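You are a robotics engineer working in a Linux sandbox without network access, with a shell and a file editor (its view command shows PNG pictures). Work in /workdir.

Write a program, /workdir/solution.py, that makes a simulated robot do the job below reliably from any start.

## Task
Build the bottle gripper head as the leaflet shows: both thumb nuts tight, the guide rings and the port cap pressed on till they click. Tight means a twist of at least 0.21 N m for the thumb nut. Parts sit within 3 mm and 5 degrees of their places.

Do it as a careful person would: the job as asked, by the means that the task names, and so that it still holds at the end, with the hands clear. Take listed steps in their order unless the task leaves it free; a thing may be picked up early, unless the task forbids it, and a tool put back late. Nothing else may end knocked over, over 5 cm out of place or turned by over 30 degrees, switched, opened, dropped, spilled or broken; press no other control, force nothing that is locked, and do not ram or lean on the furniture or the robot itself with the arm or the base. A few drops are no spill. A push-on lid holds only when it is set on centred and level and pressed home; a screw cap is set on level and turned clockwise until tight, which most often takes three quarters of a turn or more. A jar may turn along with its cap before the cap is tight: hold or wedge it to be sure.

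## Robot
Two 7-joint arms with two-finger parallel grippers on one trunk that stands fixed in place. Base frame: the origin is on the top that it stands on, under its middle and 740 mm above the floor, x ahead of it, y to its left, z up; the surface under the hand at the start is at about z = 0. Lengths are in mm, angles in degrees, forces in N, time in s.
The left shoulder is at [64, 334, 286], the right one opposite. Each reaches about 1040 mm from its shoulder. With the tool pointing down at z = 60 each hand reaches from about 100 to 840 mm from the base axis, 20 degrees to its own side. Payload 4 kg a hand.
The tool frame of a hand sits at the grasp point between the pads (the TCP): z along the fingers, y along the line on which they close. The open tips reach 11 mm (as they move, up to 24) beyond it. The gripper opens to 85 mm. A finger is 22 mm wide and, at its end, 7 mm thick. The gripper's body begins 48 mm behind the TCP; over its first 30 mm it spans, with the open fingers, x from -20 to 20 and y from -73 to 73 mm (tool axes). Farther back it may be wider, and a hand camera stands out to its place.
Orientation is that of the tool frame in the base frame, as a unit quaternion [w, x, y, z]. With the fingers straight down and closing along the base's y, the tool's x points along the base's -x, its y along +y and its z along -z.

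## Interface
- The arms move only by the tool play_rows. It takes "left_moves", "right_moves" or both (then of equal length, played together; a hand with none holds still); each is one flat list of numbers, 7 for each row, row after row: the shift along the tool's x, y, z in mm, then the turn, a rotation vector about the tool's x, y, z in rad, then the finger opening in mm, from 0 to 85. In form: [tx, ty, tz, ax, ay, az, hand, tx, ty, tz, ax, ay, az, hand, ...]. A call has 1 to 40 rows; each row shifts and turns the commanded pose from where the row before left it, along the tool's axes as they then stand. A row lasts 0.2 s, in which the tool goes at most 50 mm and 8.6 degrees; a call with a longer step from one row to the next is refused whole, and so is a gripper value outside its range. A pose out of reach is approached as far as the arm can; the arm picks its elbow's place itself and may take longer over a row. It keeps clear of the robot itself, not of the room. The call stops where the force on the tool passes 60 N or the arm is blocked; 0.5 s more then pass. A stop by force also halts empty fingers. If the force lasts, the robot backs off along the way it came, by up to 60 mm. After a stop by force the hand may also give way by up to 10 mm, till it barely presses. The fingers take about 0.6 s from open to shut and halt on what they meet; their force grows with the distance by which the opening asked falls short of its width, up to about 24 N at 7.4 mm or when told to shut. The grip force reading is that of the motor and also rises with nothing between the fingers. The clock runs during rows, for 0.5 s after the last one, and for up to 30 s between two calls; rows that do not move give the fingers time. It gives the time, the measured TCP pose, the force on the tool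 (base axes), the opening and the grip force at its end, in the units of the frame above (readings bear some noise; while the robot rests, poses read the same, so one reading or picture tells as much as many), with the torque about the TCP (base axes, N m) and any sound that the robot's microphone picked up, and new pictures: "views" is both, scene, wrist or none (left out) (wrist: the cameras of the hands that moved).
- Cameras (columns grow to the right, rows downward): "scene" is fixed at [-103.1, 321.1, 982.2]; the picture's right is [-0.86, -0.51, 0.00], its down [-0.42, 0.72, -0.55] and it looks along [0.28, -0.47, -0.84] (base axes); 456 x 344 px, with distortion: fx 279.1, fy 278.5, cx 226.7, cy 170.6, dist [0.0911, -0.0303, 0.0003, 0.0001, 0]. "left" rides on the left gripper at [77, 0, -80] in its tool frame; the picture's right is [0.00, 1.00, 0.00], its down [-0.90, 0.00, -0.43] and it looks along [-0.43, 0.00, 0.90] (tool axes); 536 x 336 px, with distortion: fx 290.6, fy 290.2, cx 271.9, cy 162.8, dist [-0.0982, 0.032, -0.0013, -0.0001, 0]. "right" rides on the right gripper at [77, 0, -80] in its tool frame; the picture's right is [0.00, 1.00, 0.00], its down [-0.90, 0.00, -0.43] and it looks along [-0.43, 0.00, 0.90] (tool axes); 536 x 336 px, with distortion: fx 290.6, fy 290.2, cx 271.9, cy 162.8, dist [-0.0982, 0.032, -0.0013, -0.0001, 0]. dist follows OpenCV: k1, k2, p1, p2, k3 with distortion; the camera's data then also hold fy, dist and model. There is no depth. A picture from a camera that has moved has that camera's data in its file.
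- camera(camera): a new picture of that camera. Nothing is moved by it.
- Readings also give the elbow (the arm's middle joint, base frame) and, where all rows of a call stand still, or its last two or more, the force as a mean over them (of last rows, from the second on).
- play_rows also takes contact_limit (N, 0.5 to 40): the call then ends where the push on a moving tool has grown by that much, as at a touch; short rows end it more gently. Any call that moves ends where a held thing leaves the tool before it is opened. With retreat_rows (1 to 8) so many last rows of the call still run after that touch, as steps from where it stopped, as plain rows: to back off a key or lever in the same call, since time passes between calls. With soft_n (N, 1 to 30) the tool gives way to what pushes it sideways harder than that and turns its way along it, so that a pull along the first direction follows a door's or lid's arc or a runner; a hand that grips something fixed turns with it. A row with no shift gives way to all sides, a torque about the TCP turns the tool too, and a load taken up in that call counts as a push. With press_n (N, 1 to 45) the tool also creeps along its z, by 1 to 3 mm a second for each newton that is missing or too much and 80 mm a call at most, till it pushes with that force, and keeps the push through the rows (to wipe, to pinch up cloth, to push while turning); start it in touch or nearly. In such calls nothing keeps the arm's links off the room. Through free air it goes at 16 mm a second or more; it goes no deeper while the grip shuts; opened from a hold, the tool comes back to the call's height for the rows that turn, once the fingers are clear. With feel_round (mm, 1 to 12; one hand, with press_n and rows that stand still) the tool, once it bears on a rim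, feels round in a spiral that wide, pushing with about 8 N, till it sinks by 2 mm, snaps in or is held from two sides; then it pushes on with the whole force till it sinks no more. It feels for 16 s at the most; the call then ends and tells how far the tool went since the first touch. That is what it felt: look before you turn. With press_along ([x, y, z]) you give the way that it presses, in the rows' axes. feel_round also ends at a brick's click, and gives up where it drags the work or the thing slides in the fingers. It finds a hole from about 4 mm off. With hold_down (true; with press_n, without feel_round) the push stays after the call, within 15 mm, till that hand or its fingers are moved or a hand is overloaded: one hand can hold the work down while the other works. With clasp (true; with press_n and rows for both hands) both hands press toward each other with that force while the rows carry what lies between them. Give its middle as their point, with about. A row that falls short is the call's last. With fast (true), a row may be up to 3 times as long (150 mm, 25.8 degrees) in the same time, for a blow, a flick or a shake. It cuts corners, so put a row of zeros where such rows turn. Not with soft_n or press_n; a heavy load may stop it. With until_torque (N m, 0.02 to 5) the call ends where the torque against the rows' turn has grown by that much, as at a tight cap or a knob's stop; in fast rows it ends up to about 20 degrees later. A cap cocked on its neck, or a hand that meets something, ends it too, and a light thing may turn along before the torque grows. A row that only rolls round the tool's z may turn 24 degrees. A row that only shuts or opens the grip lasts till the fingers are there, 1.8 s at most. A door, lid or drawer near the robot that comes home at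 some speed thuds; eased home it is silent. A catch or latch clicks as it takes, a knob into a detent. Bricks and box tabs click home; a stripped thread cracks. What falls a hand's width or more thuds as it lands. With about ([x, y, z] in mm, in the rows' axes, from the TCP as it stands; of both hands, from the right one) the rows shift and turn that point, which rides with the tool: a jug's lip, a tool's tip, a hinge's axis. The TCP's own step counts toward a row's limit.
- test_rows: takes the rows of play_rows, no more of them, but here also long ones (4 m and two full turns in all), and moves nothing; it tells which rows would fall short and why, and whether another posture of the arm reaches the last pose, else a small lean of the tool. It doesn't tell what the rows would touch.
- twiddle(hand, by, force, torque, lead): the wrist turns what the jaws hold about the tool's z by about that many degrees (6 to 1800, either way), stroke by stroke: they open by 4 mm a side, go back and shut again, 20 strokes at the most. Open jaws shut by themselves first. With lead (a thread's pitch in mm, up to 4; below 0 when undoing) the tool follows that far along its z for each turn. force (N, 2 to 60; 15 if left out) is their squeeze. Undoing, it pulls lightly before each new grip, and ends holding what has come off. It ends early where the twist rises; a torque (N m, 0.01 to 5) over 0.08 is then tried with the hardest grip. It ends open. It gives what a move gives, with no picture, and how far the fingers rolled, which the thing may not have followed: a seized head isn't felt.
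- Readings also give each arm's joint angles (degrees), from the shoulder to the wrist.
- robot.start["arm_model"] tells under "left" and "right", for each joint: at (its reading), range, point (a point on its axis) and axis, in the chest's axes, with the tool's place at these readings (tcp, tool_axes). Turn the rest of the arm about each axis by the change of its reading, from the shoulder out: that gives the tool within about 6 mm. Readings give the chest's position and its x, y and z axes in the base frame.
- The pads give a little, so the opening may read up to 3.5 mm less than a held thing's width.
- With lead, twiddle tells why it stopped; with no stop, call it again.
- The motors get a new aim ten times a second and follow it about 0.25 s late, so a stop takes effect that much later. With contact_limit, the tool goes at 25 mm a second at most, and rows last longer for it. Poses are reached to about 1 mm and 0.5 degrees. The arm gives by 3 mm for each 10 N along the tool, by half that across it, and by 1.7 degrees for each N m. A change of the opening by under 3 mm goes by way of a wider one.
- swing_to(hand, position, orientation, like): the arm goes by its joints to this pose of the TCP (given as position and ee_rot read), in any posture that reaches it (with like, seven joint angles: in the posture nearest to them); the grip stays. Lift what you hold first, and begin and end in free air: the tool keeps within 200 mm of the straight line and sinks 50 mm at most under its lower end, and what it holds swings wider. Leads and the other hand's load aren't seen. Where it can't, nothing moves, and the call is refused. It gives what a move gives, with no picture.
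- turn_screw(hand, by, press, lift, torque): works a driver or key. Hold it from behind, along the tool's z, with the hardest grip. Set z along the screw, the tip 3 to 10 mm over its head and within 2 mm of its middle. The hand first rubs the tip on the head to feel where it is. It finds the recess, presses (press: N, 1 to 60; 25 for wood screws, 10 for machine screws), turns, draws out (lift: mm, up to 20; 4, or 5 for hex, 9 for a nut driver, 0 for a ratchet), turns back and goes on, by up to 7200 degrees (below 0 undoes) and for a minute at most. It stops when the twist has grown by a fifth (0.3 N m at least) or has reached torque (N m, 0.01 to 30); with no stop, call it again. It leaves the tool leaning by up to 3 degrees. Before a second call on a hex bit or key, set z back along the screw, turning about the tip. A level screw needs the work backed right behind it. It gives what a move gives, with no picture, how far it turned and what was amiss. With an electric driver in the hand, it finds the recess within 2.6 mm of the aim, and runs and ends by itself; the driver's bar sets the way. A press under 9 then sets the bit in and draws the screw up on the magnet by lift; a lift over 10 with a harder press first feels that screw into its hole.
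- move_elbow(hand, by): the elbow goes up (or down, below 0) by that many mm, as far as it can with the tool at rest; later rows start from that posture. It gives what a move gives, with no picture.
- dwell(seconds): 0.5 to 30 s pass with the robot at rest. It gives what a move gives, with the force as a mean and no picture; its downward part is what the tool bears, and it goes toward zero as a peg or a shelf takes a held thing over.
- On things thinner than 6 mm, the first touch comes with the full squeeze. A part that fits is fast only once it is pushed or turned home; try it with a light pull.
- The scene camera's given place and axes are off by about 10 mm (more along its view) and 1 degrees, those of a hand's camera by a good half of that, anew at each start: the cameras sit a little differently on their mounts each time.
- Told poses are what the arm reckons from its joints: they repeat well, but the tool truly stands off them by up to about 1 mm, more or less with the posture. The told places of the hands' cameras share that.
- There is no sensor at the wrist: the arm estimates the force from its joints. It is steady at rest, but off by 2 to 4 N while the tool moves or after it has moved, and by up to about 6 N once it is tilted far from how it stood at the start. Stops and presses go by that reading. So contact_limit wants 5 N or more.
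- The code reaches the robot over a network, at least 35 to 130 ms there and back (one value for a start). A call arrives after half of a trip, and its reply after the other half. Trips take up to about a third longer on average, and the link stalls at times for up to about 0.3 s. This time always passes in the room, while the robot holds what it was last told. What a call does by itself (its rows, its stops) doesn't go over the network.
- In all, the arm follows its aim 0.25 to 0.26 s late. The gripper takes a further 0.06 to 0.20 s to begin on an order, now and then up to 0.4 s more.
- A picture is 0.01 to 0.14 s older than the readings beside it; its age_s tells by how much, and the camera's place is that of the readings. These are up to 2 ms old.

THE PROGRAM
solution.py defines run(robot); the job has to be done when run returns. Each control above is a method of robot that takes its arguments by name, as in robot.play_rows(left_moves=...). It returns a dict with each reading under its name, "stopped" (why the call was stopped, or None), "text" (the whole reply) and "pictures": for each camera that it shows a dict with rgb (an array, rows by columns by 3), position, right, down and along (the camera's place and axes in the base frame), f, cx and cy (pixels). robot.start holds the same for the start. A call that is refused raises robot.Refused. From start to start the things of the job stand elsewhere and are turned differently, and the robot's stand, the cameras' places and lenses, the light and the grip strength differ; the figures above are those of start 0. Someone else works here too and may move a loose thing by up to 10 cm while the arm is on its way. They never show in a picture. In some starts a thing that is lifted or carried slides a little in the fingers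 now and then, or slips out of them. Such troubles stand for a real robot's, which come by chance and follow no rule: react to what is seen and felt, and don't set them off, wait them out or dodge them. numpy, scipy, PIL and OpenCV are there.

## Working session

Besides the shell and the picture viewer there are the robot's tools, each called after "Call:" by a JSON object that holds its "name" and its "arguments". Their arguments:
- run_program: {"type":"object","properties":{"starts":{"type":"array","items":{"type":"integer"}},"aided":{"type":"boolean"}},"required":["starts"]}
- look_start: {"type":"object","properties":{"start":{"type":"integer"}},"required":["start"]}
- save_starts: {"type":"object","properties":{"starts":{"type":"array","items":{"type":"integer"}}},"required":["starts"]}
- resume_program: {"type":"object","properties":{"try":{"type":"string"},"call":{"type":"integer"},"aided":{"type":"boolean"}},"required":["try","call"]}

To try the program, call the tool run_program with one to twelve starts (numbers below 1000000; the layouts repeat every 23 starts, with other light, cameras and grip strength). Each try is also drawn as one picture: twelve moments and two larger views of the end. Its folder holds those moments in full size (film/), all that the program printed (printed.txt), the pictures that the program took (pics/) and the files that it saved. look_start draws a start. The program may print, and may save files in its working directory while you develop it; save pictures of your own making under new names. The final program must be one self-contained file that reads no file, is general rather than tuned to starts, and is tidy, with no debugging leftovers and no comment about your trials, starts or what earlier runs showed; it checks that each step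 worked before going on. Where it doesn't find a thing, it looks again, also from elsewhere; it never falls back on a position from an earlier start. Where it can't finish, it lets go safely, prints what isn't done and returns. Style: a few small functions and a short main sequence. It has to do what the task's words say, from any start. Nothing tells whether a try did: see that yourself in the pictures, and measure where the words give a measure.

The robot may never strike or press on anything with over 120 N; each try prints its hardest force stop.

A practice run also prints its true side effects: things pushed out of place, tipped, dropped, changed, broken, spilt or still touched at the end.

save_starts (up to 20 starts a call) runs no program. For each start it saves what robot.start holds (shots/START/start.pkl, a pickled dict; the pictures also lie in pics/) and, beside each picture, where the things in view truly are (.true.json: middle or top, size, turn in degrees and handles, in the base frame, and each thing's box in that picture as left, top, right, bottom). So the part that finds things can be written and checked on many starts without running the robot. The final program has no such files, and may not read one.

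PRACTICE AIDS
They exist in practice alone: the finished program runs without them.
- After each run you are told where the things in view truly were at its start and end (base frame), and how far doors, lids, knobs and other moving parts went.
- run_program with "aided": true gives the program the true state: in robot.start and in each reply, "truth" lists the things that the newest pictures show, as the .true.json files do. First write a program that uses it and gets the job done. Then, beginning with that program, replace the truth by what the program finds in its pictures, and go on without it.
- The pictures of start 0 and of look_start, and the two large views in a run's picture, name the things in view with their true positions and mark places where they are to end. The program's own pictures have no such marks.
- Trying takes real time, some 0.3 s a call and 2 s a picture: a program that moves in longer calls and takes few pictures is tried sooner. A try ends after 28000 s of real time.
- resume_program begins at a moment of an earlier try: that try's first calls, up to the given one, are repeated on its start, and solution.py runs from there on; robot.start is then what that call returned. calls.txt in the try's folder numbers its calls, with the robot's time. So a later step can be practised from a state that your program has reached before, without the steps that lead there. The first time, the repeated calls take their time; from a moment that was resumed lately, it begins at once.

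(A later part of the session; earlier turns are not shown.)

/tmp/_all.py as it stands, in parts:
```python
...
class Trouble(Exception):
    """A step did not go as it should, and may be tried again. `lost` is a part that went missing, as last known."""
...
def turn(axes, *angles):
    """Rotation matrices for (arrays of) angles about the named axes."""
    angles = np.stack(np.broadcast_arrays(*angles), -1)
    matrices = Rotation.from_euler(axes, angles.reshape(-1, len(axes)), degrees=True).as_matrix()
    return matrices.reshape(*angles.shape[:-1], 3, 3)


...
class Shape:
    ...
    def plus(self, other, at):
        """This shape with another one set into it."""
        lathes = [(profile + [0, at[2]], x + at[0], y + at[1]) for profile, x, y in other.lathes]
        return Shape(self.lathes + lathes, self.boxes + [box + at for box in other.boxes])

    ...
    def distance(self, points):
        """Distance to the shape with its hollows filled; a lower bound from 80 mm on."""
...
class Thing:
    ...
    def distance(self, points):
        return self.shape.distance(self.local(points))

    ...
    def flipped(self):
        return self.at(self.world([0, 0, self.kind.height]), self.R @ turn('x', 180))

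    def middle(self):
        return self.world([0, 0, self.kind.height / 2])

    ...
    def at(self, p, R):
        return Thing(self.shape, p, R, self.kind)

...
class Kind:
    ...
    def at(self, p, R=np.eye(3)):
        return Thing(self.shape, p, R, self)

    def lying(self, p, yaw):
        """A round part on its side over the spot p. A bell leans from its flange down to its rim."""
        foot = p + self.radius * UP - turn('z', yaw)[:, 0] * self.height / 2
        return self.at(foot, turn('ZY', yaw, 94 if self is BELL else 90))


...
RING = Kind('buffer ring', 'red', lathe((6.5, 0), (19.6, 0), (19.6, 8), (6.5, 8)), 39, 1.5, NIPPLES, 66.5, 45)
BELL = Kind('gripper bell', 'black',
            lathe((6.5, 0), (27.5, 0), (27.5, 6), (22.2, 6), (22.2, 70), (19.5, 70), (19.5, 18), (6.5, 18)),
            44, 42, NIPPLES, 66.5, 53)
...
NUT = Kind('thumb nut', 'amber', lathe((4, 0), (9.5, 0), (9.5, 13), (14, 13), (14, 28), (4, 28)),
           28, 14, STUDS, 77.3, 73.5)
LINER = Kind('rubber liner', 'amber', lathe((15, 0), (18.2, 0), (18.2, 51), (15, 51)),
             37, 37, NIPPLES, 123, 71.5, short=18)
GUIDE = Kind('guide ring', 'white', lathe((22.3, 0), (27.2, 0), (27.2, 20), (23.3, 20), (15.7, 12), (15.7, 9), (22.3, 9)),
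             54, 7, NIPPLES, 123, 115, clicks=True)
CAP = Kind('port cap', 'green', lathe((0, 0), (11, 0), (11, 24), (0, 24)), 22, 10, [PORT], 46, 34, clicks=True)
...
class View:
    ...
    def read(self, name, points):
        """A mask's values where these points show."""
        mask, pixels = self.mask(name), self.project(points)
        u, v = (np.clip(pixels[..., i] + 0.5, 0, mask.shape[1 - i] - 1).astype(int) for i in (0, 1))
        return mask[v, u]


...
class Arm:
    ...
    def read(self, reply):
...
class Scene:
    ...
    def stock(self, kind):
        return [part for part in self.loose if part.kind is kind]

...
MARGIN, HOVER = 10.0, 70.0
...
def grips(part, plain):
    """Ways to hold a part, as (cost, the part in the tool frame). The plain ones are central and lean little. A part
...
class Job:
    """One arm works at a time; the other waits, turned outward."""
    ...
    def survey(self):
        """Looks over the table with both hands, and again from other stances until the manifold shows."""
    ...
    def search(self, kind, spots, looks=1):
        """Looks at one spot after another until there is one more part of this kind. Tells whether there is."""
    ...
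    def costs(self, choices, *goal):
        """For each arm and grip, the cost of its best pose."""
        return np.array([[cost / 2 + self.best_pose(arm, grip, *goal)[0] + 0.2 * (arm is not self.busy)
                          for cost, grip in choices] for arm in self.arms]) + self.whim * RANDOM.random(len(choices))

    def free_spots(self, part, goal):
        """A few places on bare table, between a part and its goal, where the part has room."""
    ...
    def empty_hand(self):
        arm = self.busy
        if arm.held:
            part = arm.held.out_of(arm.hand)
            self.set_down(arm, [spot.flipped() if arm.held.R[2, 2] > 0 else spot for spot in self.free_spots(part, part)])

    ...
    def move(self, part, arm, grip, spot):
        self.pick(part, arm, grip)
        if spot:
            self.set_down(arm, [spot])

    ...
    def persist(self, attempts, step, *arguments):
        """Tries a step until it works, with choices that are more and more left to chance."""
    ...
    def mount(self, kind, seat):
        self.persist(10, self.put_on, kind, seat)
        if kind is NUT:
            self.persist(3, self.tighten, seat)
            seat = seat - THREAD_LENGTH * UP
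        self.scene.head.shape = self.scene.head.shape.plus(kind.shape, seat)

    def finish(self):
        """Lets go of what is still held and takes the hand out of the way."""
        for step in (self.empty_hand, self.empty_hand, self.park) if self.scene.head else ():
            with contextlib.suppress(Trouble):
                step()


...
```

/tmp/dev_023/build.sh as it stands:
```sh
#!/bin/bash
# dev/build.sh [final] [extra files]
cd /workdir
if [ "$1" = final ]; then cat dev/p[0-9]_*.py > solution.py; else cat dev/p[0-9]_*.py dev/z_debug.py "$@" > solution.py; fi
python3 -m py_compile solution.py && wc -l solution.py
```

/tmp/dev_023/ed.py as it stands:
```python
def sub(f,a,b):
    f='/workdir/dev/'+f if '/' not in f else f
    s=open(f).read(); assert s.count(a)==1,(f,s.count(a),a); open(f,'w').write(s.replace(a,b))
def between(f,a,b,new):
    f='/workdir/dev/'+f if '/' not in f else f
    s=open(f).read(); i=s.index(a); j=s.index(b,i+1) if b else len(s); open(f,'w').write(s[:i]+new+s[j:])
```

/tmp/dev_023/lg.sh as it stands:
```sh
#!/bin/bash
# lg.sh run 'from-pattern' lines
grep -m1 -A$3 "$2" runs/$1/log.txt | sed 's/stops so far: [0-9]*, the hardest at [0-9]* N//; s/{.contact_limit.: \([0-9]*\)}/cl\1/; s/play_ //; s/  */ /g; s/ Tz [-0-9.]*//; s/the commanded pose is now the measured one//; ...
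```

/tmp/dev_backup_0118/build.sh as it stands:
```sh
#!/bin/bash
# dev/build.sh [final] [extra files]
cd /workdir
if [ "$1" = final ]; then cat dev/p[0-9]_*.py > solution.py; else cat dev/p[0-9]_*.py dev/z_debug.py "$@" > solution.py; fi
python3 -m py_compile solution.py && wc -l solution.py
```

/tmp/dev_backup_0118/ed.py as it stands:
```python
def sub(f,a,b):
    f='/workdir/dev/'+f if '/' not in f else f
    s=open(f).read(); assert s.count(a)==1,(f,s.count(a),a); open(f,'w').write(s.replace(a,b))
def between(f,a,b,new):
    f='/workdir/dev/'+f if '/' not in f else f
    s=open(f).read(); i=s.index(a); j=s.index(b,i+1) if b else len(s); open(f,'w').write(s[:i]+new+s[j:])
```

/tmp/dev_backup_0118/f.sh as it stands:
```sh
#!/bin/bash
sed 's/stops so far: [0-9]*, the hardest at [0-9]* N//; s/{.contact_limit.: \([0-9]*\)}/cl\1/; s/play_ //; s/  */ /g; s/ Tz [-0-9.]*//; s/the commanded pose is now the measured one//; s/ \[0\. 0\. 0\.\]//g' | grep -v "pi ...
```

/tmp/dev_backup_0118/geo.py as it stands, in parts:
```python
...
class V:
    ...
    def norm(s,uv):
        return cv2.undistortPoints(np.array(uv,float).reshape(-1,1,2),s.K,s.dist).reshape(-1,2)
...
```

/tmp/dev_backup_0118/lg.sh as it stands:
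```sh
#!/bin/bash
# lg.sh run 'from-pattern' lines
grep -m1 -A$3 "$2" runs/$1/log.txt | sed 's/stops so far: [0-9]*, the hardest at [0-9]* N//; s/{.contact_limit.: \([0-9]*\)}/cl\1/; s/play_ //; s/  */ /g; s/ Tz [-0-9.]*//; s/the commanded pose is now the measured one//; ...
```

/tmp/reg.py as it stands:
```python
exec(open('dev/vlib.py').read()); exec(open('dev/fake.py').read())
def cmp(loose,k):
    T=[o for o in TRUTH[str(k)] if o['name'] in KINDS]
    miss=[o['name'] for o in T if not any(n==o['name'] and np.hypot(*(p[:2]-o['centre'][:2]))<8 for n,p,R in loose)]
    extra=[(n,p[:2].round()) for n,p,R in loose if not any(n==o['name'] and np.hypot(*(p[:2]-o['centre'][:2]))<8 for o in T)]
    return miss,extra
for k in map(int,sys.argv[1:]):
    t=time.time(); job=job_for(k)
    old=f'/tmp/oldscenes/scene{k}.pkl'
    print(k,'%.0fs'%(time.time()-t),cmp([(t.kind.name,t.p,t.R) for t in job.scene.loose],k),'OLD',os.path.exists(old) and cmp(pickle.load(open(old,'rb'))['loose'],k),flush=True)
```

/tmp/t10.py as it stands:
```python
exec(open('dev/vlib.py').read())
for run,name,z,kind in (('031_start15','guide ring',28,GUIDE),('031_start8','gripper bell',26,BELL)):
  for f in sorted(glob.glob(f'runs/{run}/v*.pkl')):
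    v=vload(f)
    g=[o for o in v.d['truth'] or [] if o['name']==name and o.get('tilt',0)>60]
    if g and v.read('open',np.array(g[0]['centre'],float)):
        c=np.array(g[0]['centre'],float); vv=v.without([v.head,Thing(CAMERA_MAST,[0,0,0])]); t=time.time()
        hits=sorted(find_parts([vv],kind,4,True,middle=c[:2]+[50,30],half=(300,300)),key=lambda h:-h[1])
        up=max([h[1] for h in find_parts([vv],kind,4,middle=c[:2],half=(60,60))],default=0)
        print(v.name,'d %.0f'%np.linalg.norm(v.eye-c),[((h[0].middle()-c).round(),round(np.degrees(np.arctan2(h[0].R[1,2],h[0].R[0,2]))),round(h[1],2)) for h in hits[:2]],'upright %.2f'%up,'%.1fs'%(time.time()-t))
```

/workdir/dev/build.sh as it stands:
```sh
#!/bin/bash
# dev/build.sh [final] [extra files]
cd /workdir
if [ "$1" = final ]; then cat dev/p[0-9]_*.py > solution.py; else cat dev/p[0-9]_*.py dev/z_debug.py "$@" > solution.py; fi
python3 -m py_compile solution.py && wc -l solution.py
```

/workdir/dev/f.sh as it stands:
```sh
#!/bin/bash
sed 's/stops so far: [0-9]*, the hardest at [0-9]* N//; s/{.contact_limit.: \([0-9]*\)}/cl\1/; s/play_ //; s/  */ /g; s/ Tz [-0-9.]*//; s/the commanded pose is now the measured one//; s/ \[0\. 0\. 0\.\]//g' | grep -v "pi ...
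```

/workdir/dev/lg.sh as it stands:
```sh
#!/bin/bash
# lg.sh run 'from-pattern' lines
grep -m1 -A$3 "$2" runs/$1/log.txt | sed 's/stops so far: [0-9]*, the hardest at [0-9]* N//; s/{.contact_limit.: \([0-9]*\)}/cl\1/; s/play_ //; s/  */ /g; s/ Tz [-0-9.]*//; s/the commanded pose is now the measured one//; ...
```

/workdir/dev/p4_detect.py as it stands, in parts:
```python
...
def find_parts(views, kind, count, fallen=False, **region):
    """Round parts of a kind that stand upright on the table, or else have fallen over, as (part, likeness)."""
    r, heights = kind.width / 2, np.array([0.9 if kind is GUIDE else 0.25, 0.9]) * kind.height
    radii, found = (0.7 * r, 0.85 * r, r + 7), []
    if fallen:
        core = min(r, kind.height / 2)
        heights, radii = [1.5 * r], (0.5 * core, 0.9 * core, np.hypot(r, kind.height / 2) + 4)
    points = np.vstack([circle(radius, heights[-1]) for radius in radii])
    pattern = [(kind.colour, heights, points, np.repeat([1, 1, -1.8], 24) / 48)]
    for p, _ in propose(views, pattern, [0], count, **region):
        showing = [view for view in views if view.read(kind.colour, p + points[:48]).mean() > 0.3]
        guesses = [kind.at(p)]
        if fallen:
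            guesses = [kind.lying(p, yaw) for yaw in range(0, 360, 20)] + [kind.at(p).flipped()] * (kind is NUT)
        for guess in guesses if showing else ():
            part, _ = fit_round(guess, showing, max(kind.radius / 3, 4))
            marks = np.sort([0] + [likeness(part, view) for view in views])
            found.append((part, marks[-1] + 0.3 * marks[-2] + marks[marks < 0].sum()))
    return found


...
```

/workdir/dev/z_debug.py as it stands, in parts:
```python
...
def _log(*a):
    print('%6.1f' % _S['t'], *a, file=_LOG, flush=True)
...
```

View /workdir/view/a.png

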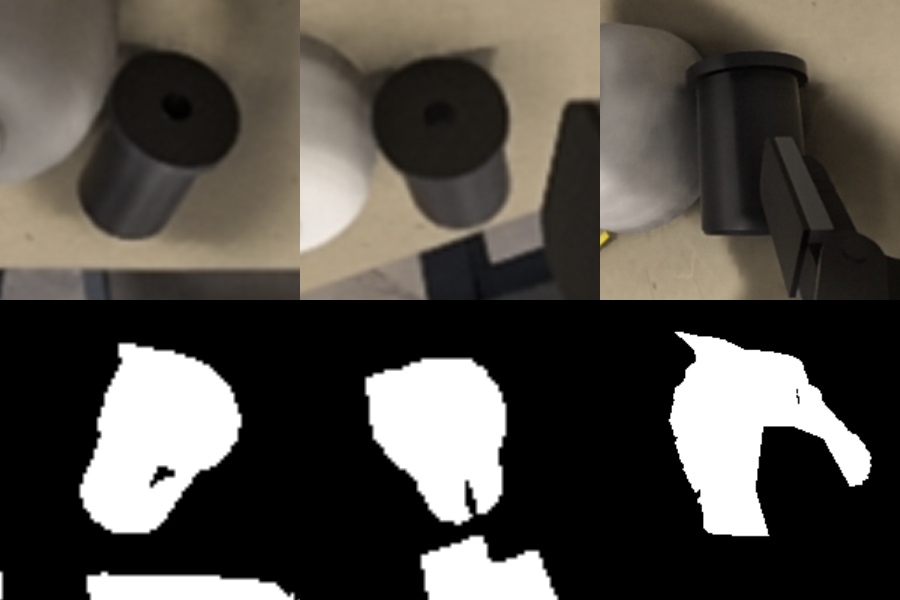

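```bash
cd /workdir; cat > /tmp/e4.py <<'EOF'
exec(open('/workdir/dev/ed.py').read())
sub('p4_detect.py', "heights, radii = [1.5 * r], (", "heights, radii = [(1.5 if kind is GUIDE else 1) * r], (")
sub('p4_detect.py', """            guesses = [kind.lying(p, yaw) for yaw in range(0, 360, 20)] + [kind.at(p).flipped()] * (kind is NUT)
""", """            guesses = [kind.lying(p + shift * kind.height * turn('z', yaw)[:, 0], yaw) for yaw in range(0, 360, 24)
                       for shift in (-0.3, 0, 0.3)] + [kind.at(p).flipped()] * (kind is NUT)
""")
EOF
python3 /tmp/e4.py; export OMP_NUM_THREADS=1 OPENBLAS_NUM_THREADS=1; mv /tmp/scene*.pkl /tmp/oldscenes/; python3 /tmp/t10.py | cut -c1-150 | tail -8
(python3 /tmp/reg.py $(seq 0 11) > /tmp/r1.txt 2>&1 &  sleep 1; python3 /tmp/reg.py $(seq 12 22) > /tmp/r2.txt 2>&1; wait); cat /tmp/r1.txt /tmp/r2.txt | grep -v "(\[\], \[\]) OLD (\[\], \[\])"
```

```text
v124 d 801 [(array([ 5., 31., -1.]), -16, np.float64(0.81)), (array([ 7., 37., -1.]), -17, np.float64(0.77))] upright 0.26 2.3s
v125 d 321 [(array([-0.,  0., -1.]), 176, np.float64(0.78)), (array([-0.,  0., -1.]), 176, np.float64(0.78))] upright 0.16 1.6s
v126 d 334 [(array([-2., -0., -1.]), -3, np.float64(0.67)), (array([-2.,  0., -1.]), -3, np.float64(0.66))] upright 0.23 3.3s
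v135 d 397 [(array([ 0.,  1., -1.]), 177, np.float64(0.73)), (array([ 0.,  1., -1.]), 178, np.float64(0.73))] upright 0.19 0.9s
v136 d 386 [(array([-0.,  1., -1.]), -4, np.float64(0.66)), (array([-0.,  1., -1.]), -4, np.float64(0.66))] upright 0.29 3.2s
v065 d 457 [(array([-3.,  0., -0.]), 160, np.float64(0.85)), (array([-3.,  0., -0.]), 160, np.float64(0.85))] upright 0.27 3.6s
v074 d 480 [(array([-4.,  2., -2.]), 160, np.float64(0.82)), (array([-2.,  1., -2.]), 160, np.float64(0.82))] upright 0.32 3.5s
v075 d 195 [(array([ 0., -1., -0.]), 160, np.float64(0.54)), (array([ 1., -0., -0.]), 160, np.float64(0.5))] upright 0.16 1.8s
7 20s (['rubber liner'], []) OLD (['rubber liner'], [('thumb nut', array([-97., -63.]))])
8 20s (['gripper bell', 'buffer ring'], []) OLD (['gripper bell', 'buffer ring'], [])
16 19s (['thumb nut'], []) OLD (['thumb nut'], [])
22 20s (['buffer ring'], []) OLD (['buffer ring'], [])
```

```bash
cd /workdir; cat > /tmp/x2.py <<'EOF'

def _force(job, part, choices, spots):
    taking = job.costs(choices, part, HOVER, part, True)
    ways = [(taking + job.costs(choices, s, HOVER, part), s) for s in spots]
    c, spot = min(ways, key=lambda w: w[0].min())
    if np.isinf(c.min()): raise Trouble('cannot tip')
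    a, i = np.unravel_index(c.argmin(), c.shape)
    job.move(part, job.arms[a], choices[i][1], spot); return spot
def _tip(job, kind, twice):
    sc = job.scene; part = min(sc.stock(kind), key=lambda t: np.linalg.norm(t.p - [330, 0, 0]) - 3 * min(50, min(o.distance(t.middle()[None])[0] for o in sc.loose + sc.fixed + [sc.head] if o is not t)))
    spots = [kind.lying(s.p, y) for s in job.free_spots(part, part)[:2] for y in (10, 100, 190, 280)]
    part = _force(job, part, grips(kind.lying(np.zeros(3), 0), False), spots)
    if twice:
        part = _force(job, part, grips(kind.at([0, 0, 0]).flipped(), False), [s.flipped() for s in job.free_spots(part, part)[:3]])
    return part
def _run(robot):
    job = Job(robot); job.survey(); sc = job.scene; rng = np.random.default_rng(int(abs(sc.head.p.sum()) * 1000))
    job.mount(RING, RING.seats[0])
    for kind, i, twice in ((BELL, 0, 0), (NUT, 0, 0), (NUT, 1, 1), (LINER, 0, 0), (GUIDE, 0, rng.integers(2)), (CAP, 0, rng.integers(2))):
        t0 = _S['t']; others = []
        try:
            job.whim = 0
            for again in range(3):
                try: part = _tip(job, kind, twice); break
                except Trouble as t:
                    print('  tipping:', t); job.empty_hand()
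                    if again == 2: raise
                    if t.lost: job.search(kind, [t.lost.p], looks=2)
            sc.loose.remove(part); others = sc.stock(kind); sc.loose = [t for t in sc.loose if t not in others]; sc.fixed += others
            job.missing = part; t0 = _S['t']; _log('MOUNT TIPPED', kind.name, twice)
            job.persist(6, job.put_on, kind, kind.seats[i]); sc.head.shape = sc.head.shape.plus(kind.shape, kind.seats[i])
            print(kind.name, twice, 'ok %.0f s' % (_S['t'] - t0))
        except (Trouble, DeadEnd) as t:
            print(kind.name, twice, 'FAILED', t)
            with contextlib.suppress(Trouble): job.empty_hand()
        sc.fixed = [t for t in sc.fixed if t not in others]; sc.loose += others
    job.finish()
EOF
cp /tmp/x2.py dev/x_tip.py; dev/build.sh /tmp/x2.py
```

```text
1422 solution.py
```

Call:
{"name": "run_program", "arguments": {"starts": [1,3,4,10,14,19], "aided": true}}

```text
start 1: the program ran to its end; ended at 890 s after 386 calls; force stops 0; side effects: none; picture: runs/032_start1/film.png
truly, at the start (base frame, mm): buffer ring middle [11.0, 143.0, 4.0], turned -76.0 degrees; gripper bell middle [175.0, 398.0, 35.0], turned -120.0 degrees; rubber liner middle [351.0, -102.0, 26.0], turned 60.0 degrees; buffer ring middle [168.0, 255.0, 4.0], turned 65.0 degrees; gripper bell middle [265.0, 418.0, 35.0], turned 95.0 degrees; rubber liner middle [456.0, -261.0, 26.0], turned 157.0 degrees; buffer ring middle [310.0, 569.0, 4.0], turned 140.0 degrees; gripper bell middle [132.0, 507.0, 35.0], turned -93.0 degrees; rubber liner middle [213.0, -193.0, 26.0], turned -65.0 degrees; clamp plate middle [344.0, 159.0, 17.0], turned -89.0 degrees; guide ring middle [20.0, -157.0, 10.0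], turned 68.0 degrees; guide ring middle [323.0, -181.0, 10.0], turned 71.0 degrees; guide ring middle [343.0, -439.0, 10.0], turned 4.0 degrees; thumb nut middle [93.0, -50.0, 14.0], turned -88.0 degrees; thumb nut middle [113.0, -131.0, 14.0], turned -74.0 degrees; port cap middle [410.0, -155.0, 12.0], turned 101.0 degrees
truly, at the end (base frame, mm): gripper bell middle [175.0, 398.0, 35.0], turned -120.0 degrees; rubber liner middle [214.0, 51.0, 97.0], turned 65.0 degrees; buffer ring middle [168.0, 255.0, 4.0], turned 65.0 degrees; gripper bell middle [215.0, 50.0, 88.0], turned 155.0 degrees; rubber liner middle [456.0, -261.0, 26.0], turned 157.0 degrees; buffer ring middle [310.0, 569.0, 4.0], turned 140.0 degrees; gripper bell middle [132.0, 507.0, 35.0], turned -93.0 degrees; rubber liner middle [213.0, -193.0, 26.0], turned -65.0 degrees; clamp plate middle [344.0, 159.0, 17.0], turned -89.0 degrees; guide ring middle [20.0, -157.0, 10.0], turned 68.0 degrees; guide ring middle [215.0, 50.0, 125.0], turned 83.0 degrees; guide ring middle [343.0, -439.0, 10.0], turned 4.0 degrees; thumb nut middle [215.0, 197.0, 87.0], turned -84.0 degrees; thumb nut middle [239.0, -359.0, 14.0], turned 105.0 degrees; port cap middle [153.0, 50.0, 47.0], turned 61.0 degrees
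Trouble: the fingers did not get a gripper bell.
gripper bell 0 ok 126 s
solution.py:1321: UserWarning: Gimbal lock detected. Setting third angle to zero since it is not possible to uniquely determine all angles.
  if isinstance(x, (tuple, list)): return '(' + ', '.join(map(_show, x[:8])) + ')'
solution.py:1349: UserWarning: Gimbal lock detected. Setting third angle to zero since it is not possible to uniquely determine all angles.
  if name in ('plan', 'search', 'shows', 'rub_down'): _log('  ', name, '->', _show(r), 'cpu %.1f' % (time.process_time() - c))
solution.py:1345: UserWarning: Gimbal lock detected. Setting third angle to zero since it is not possible to uniquely determine all angles.
  if name in ('mount', 'pick', 'insert', 'tighten', 'set_down', 'survey', 'search', 'find', 'shows', 'rub_down'): _log(name.upper(), _show(a)); _S['tag'] = name
solution.py:506: UserWarning: Gimbal lock detected. Setting third angle to zero since it is not possible to uniquely determine all angles.
  return fit(part, views, [shift, shift, 0, 0, 0, 0] if part.way_up() else [0, shift, shift, 2.5 * shift, 0, 0])
Trouble: a thumb nut slipped out of the fingers.
thumb nut 0 ok 139 s
  tipping: cannot tip
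  tipping: cannot tip
  tipping: cannot tip
thumb nut 1 FAILED cannot tip
rubber liner 0 ok 73 s
  tipping: a guide ring slipped out of the fingers
guide ring 1 ok 44 s
port cap 0 ok 72 s
sim 890 s, real 1687 s, cpu 184 s, calls 386

start 3: the program ran to its end; ended at 1516 s after 569 calls; force stops 0; side effects: none; picture: runs/032_start3/film.png
truly, at the start (base frame, mm): buffer ring middle [180.0, 265.0, 4.0], turned 107.0 degrees; gripper bell middle [172.0, -55.0, 35.0], turned -14.0 degrees; rubber liner middle [18.0, -476.0, 26.0], turned -127.0 degrees; buffer ring middle [179.0, 398.0, 4.0], turned 176.0 degrees; gripper bell middle [209.0, 157.0, 35.0], turned -178.0 degrees; rubber liner middle [378.0, -212.0, 26.0], turned -90.0 degrees; buffer ring middle [323.0, -39.0, 4.0], turned 70.0 degrees; gripper bell middle [64.0, 115.0, 35.0], turned 53.0 degrees; rubber liner middle [373.0, -494.0, 26.0], turned 148.0 degrees; clamp plate middle [404.0, 22.0, 17.0], turned -91.0 degrees; guide ring middle [217.0, -579.0, 10.0], turned -96.0 degrees; guide ring middle [257.0, -305.0, 10.0], turned -104.0 degrees; thumb nut middle [192.0, -419.0, 14.0], turned 143.0 degrees; thumb nut middle [304.0, -471.0, 14.0], turned -156.0 degrees; port cap middle [416.0, -347.0, 12.0], turned 169.0 degrees; leaflet middle [555.0, -15.0, 133.0], turned -88.0 degrees
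truly, at the end (base frame, mm): gripper bell middle [172.0, -55.0, 35.0], turned -14.0 degrees; rubber liner middle [18.0, -476.0, 26.0], turned -127.0 degrees; buffer ring middle [179.0, 398.0, 4.0], turned 176.0 degrees; gripper bell middle [265.0, -101.0, 88.0], turned 160.0 degrees; rubber liner middle [265.0, -101.0, 97.0], turned -155.0 degrees; buffer ring middle [323.0, -39.0, 4.0], turned 70.0 degrees; gripper bell middle [64.0, 115.0, 35.0], turned 53.0 degrees; rubber liner middle [373.0, -494.0, 26.0], turned 148.0 degrees; clamp plate middle [404.0, 22.0, 17.0], turned -91.0 degrees; guide ring middle [159.0, -360.0, 28.0], turned -170.0 degrees; guide ring middle [217.0, -579.0, 10.0], turned -96.0 degrees; guide ring middle [265.0, -101.0, 125.0], turned 110.0 degrees; thumb nut middle [265.0, 47.0, 87.0], turned -5.0 degrees; thumb nut middle [265.0, -247.0, 87.0], turned -85.0 degrees; port cap middle [203.0, -100.0, 47.0], turned -123.0 degrees
Trouble: a gripper bell is no longer where it was seen.
gripper bell 0 ok 96 s
solution.py:1321: UserWarning: Gimbal lock detected. Setting third angle to zero since it is not possible to uniquely determine all angles.
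  if isinstance(x, (tuple, list)): return '(' + ', '.join(map(_show, x[:8])) + ')'
solution.py:1349: UserWarning: Gimbal lock detected. Setting third angle to zero since it is not possible to uniquely determine all angles.
  if name in ('plan', 'search', 'shows', 'rub_down'): _log('  ', name, '->', _show(r), 'cpu %.1f' % (time.process_time() - c))
solution.py:1345: UserWarning: Gimbal lock detected. Setting third angle to zero since it is not possible to uniquely determine all angles.
  if name in ('mount', 'pick', 'insert', 'tighten', 'set_down', 'survey', 'search', 'find', 'shows', 'rub_down'): _log(name.upper(), _show(a)); _S['tag'] = name
solution.py:506: UserWarning: Gimbal lock detected. Setting third angle to zero since it is not possible to uniquely determine all angles.
  return fit(part, views, [shift, shift, 0, 0, 0, 0] if part.way_up() else [0, shift, shift, 2.5 * shift, 0, 0])
thumb nut 0 ok 109 s
Trouble: the fingers did not get a thumb nut.
thumb nut 1 ok 229 s
rubber liner 0 ok 71 s
  tipping: cannot tip
Trouble: a guide ring did not go on.
Trouble: a guide ring is no longer where it was seen.
Trouble: a guide ring cannot be gripped where it is.
Trouble: the fingers did not get a guide ring.
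guide ring 1 ok 399 s
Trouble: a port cap did not go on.
port cap 1 ok 182 s
sim 1516 s, real 2695 s, cpu 396 s, calls 569

start 4: the program ran to its end; ended at 1888 s after 653 calls; force stops 0; side effects: none; picture: runs/032_start4/film.png
truly, at the start (base frame, mm): buffer ring middle [329.0, 718.0, 4.0], turned -7.0 degrees; gripper bell middle [68.0, 530.0, 35.0], turned 123.0 degrees; rubber liner middle [311.0, -107.0, 26.0], turned 52.0 degrees; buffer ring middle [16.0, 621.0, 4.0], turned -129.0 degrees; gripper bell middle [390.0, 517.0, 35.0], turned -100.0 degrees; rubber liner middle [434.0, -14.0, 26.0], turned 48.0 degrees; buffer ring middle [210.0, 480.0, 4.0], turned 64.0 degrees; gripper bell middle [463.0, 621.0, 35.0], turned -25.0 degrees; rubber liner middle [365.0, -314.0, 26.0], turned 41.0 degrees; clamp plate middle [352.0, 285.0, 15.0], turned -102.0 degrees; guide ring middle [429.0, -205.0, 10.0], turned 178.0 degrees; guide ring middle [185.0, -307.0, 10.0], turned 118.0 degrees; thumb nut middle [372.0, 84.0, 14.0], turned 117.0 degrees; port cap middle [236.0, -99.0, 12.0], turned 87.0 degrees; dust mask middle [580.0, 720.0, 32.0], turned -96.0 degrees; leaflet middle [592.0, 226.0, 133.0], turned -93.0 degrees
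truly, at the end (base frame, mm): buffer ring middle [265.0, 200.0, 49.0], turned -127.0 degrees; gripper bell middle [68.0, 530.0, 35.0], turned 123.0 degrees; rubber liner middle [311.0, -107.0, 26.0], turned 52.0 degrees; buffer ring middle [16.0, 621.0, 4.0], turned -129.0 degrees; gripper bell middle [455.0, 195.0, 35.0], turned 109.0 degrees; buffer ring middle [210.0, 480.0, 4.0], turned 64.0 degrees; gripper bell middle [463.0, 621.0, 35.0], turned -25.0 degrees; rubber liner middle [365.0, -314.0, 26.0], turned 41.0 degrees; clamp plate middle [352.0, 285.0, 15.0], turned -102.0 degrees; guide ring middle [429.0, -205.0, 10.0], turned 178.0 degrees; guide ring middle [147.0, 26.0, 28.0], turned -79.0 degrees; guide ring middle [185.0, -307.0, 10.0], turned 118.0 degrees; thumb nut middle [162.0, 160.0, 14.0], turned 6.0 degrees; port cap middle [203.0, 200.0, 47.0], turned 49.0 degrees
Trouble: a gripper bell is no longer where it was seen.
gripper bell 0 FAILED no gripper bell was found within reach
solution.py:1321: UserWarning: Gimbal lock detected. Setting third angle to zero since it is not possible to uniquely determine all angles.
  if isinstance(x, (tuple, list)): return '(' + ', '.join(map(_show, x[:8])) + ')'
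solution.py:1349: UserWarning: Gimbal lock detected. Setting third angle to zero since it is not possible to uniquely determine all angles.
  if name in ('plan', 'search', 'shows', 'rub_down'): _log('  ', name, '->', _show(r), 'cpu %.1f' % (time.process_time() - c))
solution.py:1345: UserWarning: Gimbal lock detected. Setting third angle to zero since it is not possible to uniquely determine all angles.
  if name in ('mount', 'pick', 'insert', 'tighten', 'set_down', 'survey', 'search', 'find', 'shows', 'rub_down'): _log(name.upper(), _show(a)); _S['tag'] = name
solution.py:506: UserWarning: Gimbal lock detected. Setting third angle to zero since it is not possible to uniquely determine all angles.
  return fit(part, views, [shift, shift, 0, 0, 0, 0] if part.way_up() else [0, shift, shift, 2.5 * shift, 0, 0])
Trouble: a thumb nut is no longer where it was seen.
thumb nut 0 FAILED no thumb nut was found within reach
  tipping: cannot tip
  tipping: cannot tip
  tipping: cannot tip
thumb nut 1 FAILED cannot tip
Trouble: there is no room to grip a rubber liner.
Trouble: there is no room to grip a rubber liner.
Trouble: there is no room to grip a rubber liner.
Trouble: there is no room to grip a rubber liner.
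Trouble: there is no room to grip a rubber liner.
Trouble: there is no room to grip a rubber liner.
rubber liner 0 FAILED the step was tried in vain
  tipping: a guide ring is no longer where it was seen
  tipping: cannot tip
  tipping: cannot tip
guide ring 1 FAILED cannot tip
Trouble: a port cap did not go on.
port cap 1 ok 205 s
sim 1888 s, real 3265 s, cpu 445 s, calls 653

start 10: the program ran to its end; ended at 1383 s after 507 calls; force stops 0; side effects: none; picture: runs/032_start10/film.png
truly, at the start (base frame, mm): buffer ring middle [166.0, 329.0, 4.0], turned 172.0 degrees; rubber liner middle [169.0, -393.0, 26.0], turned 94.0 degrees; buffer ring middle [129.0, 18.0, 4.0], turned -172.0 degrees; gripper bell middle [289.0, 143.0, 35.0], turned 94.0 degrees; rubber liner middle [190.0, -480.0, 26.0], turned -57.0 degrees; buffer ring middle [444.0, 267.0, 4.0], turned -3.0 degrees; gripper bell middle [321.0, 360.0, 35.0], turned -21.0 degrees; rubber liner middle [329.0, -296.0, 26.0], turned 87.0 degrees; clamp plate middle [390.0, 24.0, 17.0], turned -90.0 degrees; guide ring middle [135.0, -216.0, 10.0], turned 121.0 degrees; guide ring middle [318.0, -414.0, 10.0], turned 174.0 degrees; guide ring middle [232.0, -606.0, 10.0], turned 148.0 degrees; thumb nut middle [235.0, -303.0, 14.0], turned -65.0 degrees; thumb nut middle [201.0, -53.0, 14.0], turned -170.0 degrees; port cap middle [317.0, -47.0, 12.0], turned 114.0 degrees; leaflet middle [563.0, -190.0, 133.0], turned -83.0 degrees
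truly, at the end (base frame, mm): buffer ring middle [166.0, 329.0, 4.0], turned 172.0 degrees; gripper bell middle [138.0, 206.0, 35.0], turned 178.0 degrees; rubber liner middle [265.0, -99.0, 97.0], turned 93.0 degrees; gripper bell middle [265.0, -99.0, 88.0], turned 146.0 degrees; rubber liner middle [190.0, -480.0, 26.0], turned -57.0 degrees; buffer ring middle [444.0, 267.0, 4.0], turned -3.0 degrees; gripper bell middle [321.0, 360.0, 35.0], turned -21.0 degrees; rubber liner middle [329.0, -296.0, 26.0], turned 87.0 degrees; clamp plate middle [560.0, 318.0, 3.0], turned -45.0 degrees; guide ring middle [265.0, -99.0, 125.0], turned 95.0 degrees; guide ring middle [318.0, -414.0, 10.0], turned 174.0 degrees; guide ring middle [232.0, -606.0, 10.0], turned 148.0 degrees; thumb nut middle [265.0, -247.0, 87.0], turned 86.0 degrees; thumb nut middle [265.0, 47.0, 87.0], turned -36.0 degrees; port cap middle [158.0, -158.0, 12.0], turned -24.0 degrees
gripper bell 0 ok 76 s
solution.py:1321: UserWarning: Gimbal lock detected. Setting third angle to zero since it is not possible to uniquely determine all angles.
  if isinstance(x, (tuple, list)): return '(' + ', '.join(map(_show, x[:8])) + ')'
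solution.py:1349: UserWarning: Gimbal lock detected. Setting third angle to zero since it is not possible to uniquely determine all angles.
  if name in ('plan', 'search', 'shows', 'rub_down'): _log('  ', name, '->', _show(r), 'cpu %.1f' % (time.process_time() - c))
solution.py:1345: UserWarning: Gimbal lock detected. Setting third angle to zero since it is not possible to uniquely determine all angles.
  if name in ('mount', 'pick', 'insert', 'tighten', 'set_down', 'survey', 'search', 'find', 'shows', 'rub_down'): _log(name.upper(), _show(a)); _S['tag'] = name
solution.py:506: UserWarning: Gimbal lock detected. Setting third angle to zero since it is not possible to uniquely determine all angles.
  return fit(part, views, [shift, shift, 0, 0, 0, 0] if part.way_up() else [0, shift, shift, 2.5 * shift, 0, 0])
thumb nut 0 ok 70 s
Trouble: a thumb nut cannot be gripped where it is.
thumb nut 1 ok 239 s
rubber liner 0 ok 72 s
  tipping: a guide ring slipped out of the fingers
guide ring 0 ok 91 s
Trouble: a port cap did not go on.
Trouble: a port cap cannot be gripped where it is.
Trouble: a port cap did not go on.
Trouble: a port cap cannot be gripped where it is.
Trouble: a port cap did not go on.
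Trouble: a port cap cannot be gripped where it is.
port cap 1 FAILED the step was tried in vain
sim 1383 s, real 2635 s, cpu 358 s, calls 507

start 14: the program ran to its end; ended at 1397 s after 541 calls; force stops 0; side effects: none; picture: runs/032_start14/film.png
truly, at the start (base frame, mm): buffer ring middle [95.0, 57.0, 4.0], turned -152.0 degrees; gripper bell middle [259.0, 81.0, 35.0], turned -92.0 degrees; buffer ring middle [320.0, -5.0, 4.0], turned -84.0 degrees; gripper bell middle [139.0, -20.0, 35.0], turned 21.0 degrees; rubber liner middle [216.0, -359.0, 26.0], turned 1.0 degrees; buffer ring middle [180.0, 135.0, 4.0], turned -148.0 degrees; gripper bell middle [59.0, 190.0, 35.0], turned 118.0 degrees; rubber liner middle [233.0, -643.0, 26.0], turned 102.0 degrees; clamp plate middle [426.0, -47.0, 15.0], turned -98.0 degrees; guide ring middle [135.0, -456.0, 10.0], turned -66.0 degrees; guide ring middle [262.0, -455.0, 10.0], turned -49.0 degrees; guide ring middle [151.0, -578.0, 10.0], turned 72.0 degrees; thumb nut middle [451.0, -438.0, 14.0], turned 98.0 degrees; thumb nut middle [435.0, -495.0, 14.0], turned -19.0 degrees; port cap middle [259.0, -525.0, 12.0], turned -172.0 degrees; leaflet middle [600.0, -248.0, 133.0], turned -92.0 degrees
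truly, at the end (base frame, mm): buffer ring middle [95.0, 57.0, 4.0], turned -152.0 degrees; gripper bell middle [265.0, -199.0, 88.0], turned -152.0 degrees; rubber liner middle [157.0, -320.0, 18.0], turned 11.0 degrees; gripper bell middle [139.0, -20.0, 35.0], turned 21.0 degrees; rubber liner middle [216.0, -359.0, 26.0], turned 1.0 degrees; buffer ring middle [180.0, 135.0, 4.0], turned -148.0 degrees; gripper bell middle [59.0, 190.0, 35.0], turned 118.0 degrees; rubber liner middle [233.0, -643.0, 26.0], turned 102.0 degrees; clamp plate middle [426.0, -47.0, 15.0], turned -98.0 degrees; guide ring middle [135.0, -456.0, 10.0], turned -66.0 degrees; guide ring middle [265.0, -199.0, 125.0], turned -11.0 degrees; guide ring middle [151.0, -578.0, 10.0], turned 72.0 degrees; thumb nut middle [265.0, -53.0, 87.0], turned -115.0 degrees; thumb nut middle [265.0, -347.0, 87.0], turned 74.0 degrees; port cap middle [203.0, -200.0, 47.0], turned -51.0 degrees
gripper bell 0 ok 68 s
solution.py:1321: UserWarning: Gimbal lock detected. Setting third angle to zero since it is not possible to uniquely determine all angles.
  if isinstance(x, (tuple, list)): return '(' + ', '.join(map(_show, x[:8])) + ')'
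solution.py:1349: UserWarning: Gimbal lock detected. Setting third angle to zero since it is not possible to uniquely determine all angles.
  if name in ('plan', 'search', 'shows', 'rub_down'): _log('  ', name, '->', _show(r), 'cpu %.1f' % (time.process_time() - c))
solution.py:1345: UserWarning: Gimbal lock detected. Setting third angle to zero since it is not possible to uniquely determine all angles.
  if name in ('mount', 'pick', 'insert', 'tighten', 'set_down', 'survey', 'search', 'find', 'shows', 'rub_down'): _log(name.upper(), _show(a)); _S['tag'] = name
solution.py:506: UserWarning: Gimbal lock detected. Setting third angle to zero since it is not possible to uniquely determine all angles.
  return fit(part, views, [shift, shift, 0, 0, 0, 0] if part.way_up() else [0, shift, shift, 2.5 * shift, 0, 0])
thumb nut 0 ok 72 s
thumb nut 1 ok 122 s
Trouble: a rubber liner cannot be gripped where it is.
Trouble: the fingers did not get a rubber liner.
Trouble: the fingers did not get a rubber liner.
Trouble: the fingers did not get a rubber liner.
Trouble: the fingers did not get a rubber liner.
Trouble: the fingers did not get a rubber liner.
rubber liner 0 FAILED the step was tried in vain
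Trouble: a guide ring did not go on.
Trouble: a guide ring is no longer where it was seen.
guide ring 1 ok 257 s
Trouble: a port cap did not go on.
port cap 0 ok 267 s
sim 1397 s, real 2670 s, cpu 370 s, calls 541

start 19: the program ran to its end; ended at 1261 s after 485 calls; force stops 0; side effects: none; picture: runs/032_start19/film.png
truly, at the start (base frame, mm): buffer ring middle [326.0, 360.0, 4.0], turned -42.0 degrees; gripper bell middle [139.0, 412.0, 35.0], turned 42.0 degrees; rubber liner middle [387.0, -65.0, 26.0], turned -17.0 degrees; buffer ring middle [240.0, 588.0, 4.0], turned 1.0 degrees; gripper bell middle [273.0, 470.0, 35.0], turned -121.0 degrees; rubber liner middle [271.0, -82.0, 26.0], turned 86.0 degrees; buffer ring middle [471.0, 473.0, 4.0], turned 91.0 degrees; gripper bell middle [363.0, 652.0, 35.0], turned -22.0 degrees; rubber liner middle [187.0, -165.0, 26.0], turned -10.0 degrees; clamp plate middle [390.0, 330.0, 17.0], turned -90.0 degrees; guide ring middle [103.0, 57.0, 10.0], turned -37.0 degrees; guide ring middle [285.0, -191.0, 10.0], turned -34.0 degrees; guide ring middle [105.0, -218.0, 10.0], turned 134.0 degrees; thumb nut middle [305.0, -3.0, 14.0], turned -45.0 degrees; thumb nut middle [185.0, 154.0, 14.0], turned 105.0 degrees; port cap middle [393.0, 4.0, 12.0], turned -72.0 degrees
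truly, at the end (base frame, mm): buffer ring middle [265.0, 200.0, 49.0], turned -50.0 degrees; gripper bell middle [265.0, 200.0, 88.0], turned -34.0 degrees; rubber liner middle [265.0, 201.0, 97.0], turned -114.0 degrees; buffer ring middle [240.0, 588.0, 4.0], turned 1.0 degrees; gripper bell middle [273.0, 470.0, 35.0], turned -121.0 degrees; rubber liner middle [271.0, -82.0, 26.0], turned 86.0 degrees; buffer ring middle [471.0, 473.0, 4.0], turned 91.0 degrees; gripper bell middle [363.0, 652.0, 35.0], turned -22.0 degrees; rubber liner middle [187.0, -165.0, 26.0], turned -10.0 degrees; clamp plate middle [390.0, 330.0, 17.0], turned -90.0 degrees; guide ring middle [265.0, 200.0, 125.0], turned -50.0 degrees; guide ring middle [230.0, -248.0, 10.0], turned -33.0 degrees; guide ring middle [105.0, -218.0, 10.0], turned 134.0 degrees; thumb nut middle [265.0, 347.0, 87.0], turned -3.0 degrees; thumb nut middle [162.0, 281.0, 14.0], turned 13.0 degrees; port cap middle [203.0, 200.0, 47.0], turned 16.0 degrees
Trouble: a buffer ring did not go on.
gripper bell 0 ok 89 s
solution.py:1321: UserWarning: Gimbal lock detected. Setting third angle to zero since it is not possible to uniquely determine all angles.
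  if isinstance(x, (tuple, list)): return '(' + ', '.join(map(_show, x[:8])) + ')'
solution.py:1349: UserWarning: Gimbal lock detected. Setting third angle to zero since it is not possible to uniquely determine all angles.
  if name in ('plan', 'search', 'shows', 'rub_down'): _log('  ', name, '->', _show(r), 'cpu %.1f' % (time.process_time() - c))
solution.py:1345: UserWarning: Gimbal lock detected. Setting third angle to zero since it is not possible to uniquely determine all angles.
  if name in ('mount', 'pick', 'insert', 'tighten', 'set_down', 'survey', 'search', 'find', 'shows', 'rub_down'): _log(name.upper(), _show(a)); _S['tag'] = name
solution.py:506: UserWarning: Gimbal lock detected. Setting third angle to zero since it is not possible to uniquely determine all angles.
  return fit(part, views, [shift, shift, 0, 0, 0, 0] if part.way_up() else [0, shift, shift, 2.5 * shift, 0, 0])
thumb nut 0 ok 93 s
  tipping: there is no room to grip a thumb nut
  tipping: cannot tip
  tipping: cannot tip
thumb nut 1 FAILED cannot tip
rubber liner 0 ok 77 s
  tipping: the fingers did not get a guide ring
Trouble: a guide ring did not go on.
guide ring 0 ok 259 s
Trouble: a port cap did not go on.
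port cap 0 ok 256 s
sim 1261 s, real 2256 s, cpu 272 s, calls 485
```

```bash
cd /workdir; dev/lg.sh 032_start19 "MOUNT (buffer" 32 230 | grep -v "picture v" | tail -22; echo; grep -A32 "MOUNT TIPPED rubber" runs/032_start14/log.txt | grep -v "   #.* [lr] play_ [0-9][0-9] " | dev/f.sh 200 | tail -12;  grep -m1 -B12 "did not get a rubber" runs/032_start14/log.txt | dev/f.sh 220
```

```text
 95.9 #42 r 3 [325.3 362. 27. ] [-159.8 -7. 0.1] w 39.6 F [-0.1 -1.9 0.4] j3 -31 f43 
 97.1 #43 r 3 [325.5 360. 96. ] [-159.9 -7.2 -0.1] w 39.6 F [-0.8 -1.6 -0.3] j3 -30 f44 
 97.1 INSERT (right, [ 0 0 45])
 100.3 #44 r 12 [264.8 200.9 148.8] [-119.9 -7. 0.2] w 39.6 F [-0.7 -0.7 0.4] j3 -54 f44 
 100.3 fit in check_grip <buffer ring [264.7 200.6 121.8] [39.9 -0.1 -0.1]> moved [1.3 1. 1.1] [-0.1 0.5 0. ] share 0.96
 100.3 fit in measure_head <thing [264.1 200.1 0. ] [-90. 0. 0.]> moved [-0.2 -0.1 0. ] share 0.82
 101.5 #46 r 1 [264.3 200. 123.3] [-120. -6.8 -0.2] w 39.6 F [-0.5 -1. 0.4] j3 -52 f43 
 102.3 #47 r 1 [263.4 201. 97.3] [-119.6 -6.9 0.2] w 39.6 F [-0.1 -0.2 -0.2] j3 -50 f44 
 103.1 #48 r 1 [264.4 200.1 97.1] [-119.7 -6.9 0. ] w 39.6 F [ 0.2 -0.2 -0.4] j3 -50 f43 
 104.5 #49 r 10 cl8 [266. 201.3 93.6] [-119.7 -7. -0. ] w 39.2 F [ 2.6 0.8 -1.6] j3 -50 f44 STOP 
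 111.7 #50 r 3 {'press_n': 10, 'feel_round': 3} [265.9 200.2 88.6] [-119.6 -8.1 -1. ] w 39.2 F [-0.4 0.4 0.4] j3 -49 f44 STOP the right tool went since the first touch: [0.2, -1.3, -1.4] | stopped in row 3 (right hand): it sank an
 112.9 #51 r 8 cl8 [265.9 200.3 88.6] [-119.6 -8.1 -1. ] w 39.2 F [-0.8 -0.1 0.2] j3 -49 f43 STOP 
 114.1 #52 r 3 [264.5 200.6 149.5] [-119.9 -6.8 -0. ] w 39.2 F [0.8 0.3 1.2] j3 -51 f44 
 114.1 TROUBLE in insert a buffer ring did not go on
 114.1 SET_DOWN (right, (<buffer ring [160. 280. 0.]>, <buffer ring [160. -40. 0.]>, <buffer ring [400. 80. 0.]>, <buffer ring [320. 200. 0.]>, <buffer ring [ 400. -160. 0.]>))
 117.8 #53 r 15 [ 400.4 -159.9 96.4] [-139.5 -7.1 0. ] w 38.9 F [-0.3 -1.2 0.8] j3 -50 f44 
 120.9 #54 r 2 cl10 [ 400.7 -159.8 34.7] [-140. -7. 0.1] w 38.9 F [-0.7 -0.2 1.1] j3 -37 f43 
 122.4 #55 r 3 cl6 [ 400. -160.1 28.1] [-140. -7. 0.1] w 38.5 F [-0.4 -0.3 1.7] j3 -35 f44 STOP 
 123.8 #56 r 3 [ 400.4 -159.9 28.2] [-140. -7. 0.1] w 49.2 F [-0.2 -0.4 0.6] j3 -35 f0 
 125.0 #57 r 3 [ 400.4 -159.6 98.4] [-140. -7.1 0.2] w 49.2 F [-0.5 -3. -1.4] j3 -49 f0 
 125.0 SHOWS (buffer ring, [ 0 0 45])
 125.0 presence 0.00

 551.4 presence 0.51
 553.9 #234 r 8 [ 360.4 -166.6 334.3] [-160. 20.3 -0.1] w 84.8 F [-1.1 0.2 0.7] j3 -13 f0 
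 553.9 presence 0.25
 553.9 shows -> False cpu 0.4
 553.9 SEARCH (rubber liner, ([ 152.4 -294.6 18.2], [ 152.4 -294.6 18.2]))
 555.7 #236 r 5 [ 228.6 -229.4 211.1] [-140.2 19.9 0.3] w 84.8 F [ 0.3 -0.3 1.4] j3 -18 f0 
 562.8 #240 r 6 [ 170.2 -195.7 211.2] [-100. 20. -0.3] w 84.8 F [-0.2 -0.6 -0.1] j3 -32 f0 
 564.7 #242 r 6 [ 229.6 -229.3 212.2] [-140.1 20.1 -0.2] w 84.8 F [-0.1 1.5 0.3] j3 -18 f0 
 564.7 search -> False cpu 3.7
 564.7 plan -> (<rubber liner [ 162.6 -343.8 18.2] [101.6 90. 0. ]>, right, <rubber liner [31.7 0. 55.1] [180. -45. 180.]>, <rubber liner [ 360. -400. 0.]>) cpu 12.3
 564.7 PICK (<rubber liner [ 162.6 -343.8 18.2] [101.6 90. 0. ]>, right, <rubber liner [31.7 0. 55.1] [180. -45. 180.]>)
 580.5 #244 r 3 [ 229.1 -229.2 212.1] [-139.8 20. -0.1] w 46.8 F [0.7 1.4 0.9] j3 -18 f0 
 564.7 search -> False cpu 3.7
 564.7 plan -> (<rubber liner [ 162.6 -343.8 18.2] [101.6 90. 0. ]>, right, <rubber liner [31.7 0. 55.1] [180. -45. 180.]>, <rubber liner [ 360. -400. 0.]>) cpu 12.3
 564.7 PICK (<rubber liner [ 162.6 -343.8 18.2] [101.6 90. 0. ]>, right, <rubber liner [31.7 0. 55.1] [180. -45. 180.]>)
 580.5 #244 r 3 [ 229.1 -229.2 212.1] [-139.8 20. -0.1] w 46.8 F [0.7 1.4 0.9] j3 -18 f0 
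 586.1 #245 r 23 [ 130.5 -240.3 106.8] [120.6 -41.7 27.4] w 46.8 F [0.8 0.3 0.3] j3 -3 f0 
 586.1 fit in confirm <rubber liner [ 162.6 -343.8 18.2] [101.6 90. 0. ]> moved [0. 0.8 0.8] [ 0. -0. -0.] share 0.64
 590.4 #247 r 2 cl10 [ 129.7 -238.8 36.9] [120.7 -41.6 27.2] w 46.8 F [ 0.2 -0.8 -0.5] j3 -3 f0 
 591.9 #248 r 2 cl8 [ 135.3 -248.6 37.4] [120.5 -41.4 27. ] w 46.8 F [-2.1 0.8 1.2] j3 -2 f0 STOP 
 593.1 #249 r 3 [ 135.3 -248.6 37.3] [120.4 -41.4 26.8] w 46.8 F [-2.8 1.5 2.6] j3 -2 f0 
 594.2 #250 r 1 cl15 [ 129.9 -239.7 35.9] [120.5 -41.7 27.4] w 46.8 F [ 2.1 -0.4 0.3] j3 -2 f0 
 595.4 #251 r 3 [ 130.1 -238.1 106.2] [120.2 -41.5 27.2] w 46.8 F [-0.5 0. -1.9] j3 -3 f0 
 595.4 TROUBLE in pick the fingers did not get a rubber liner
```

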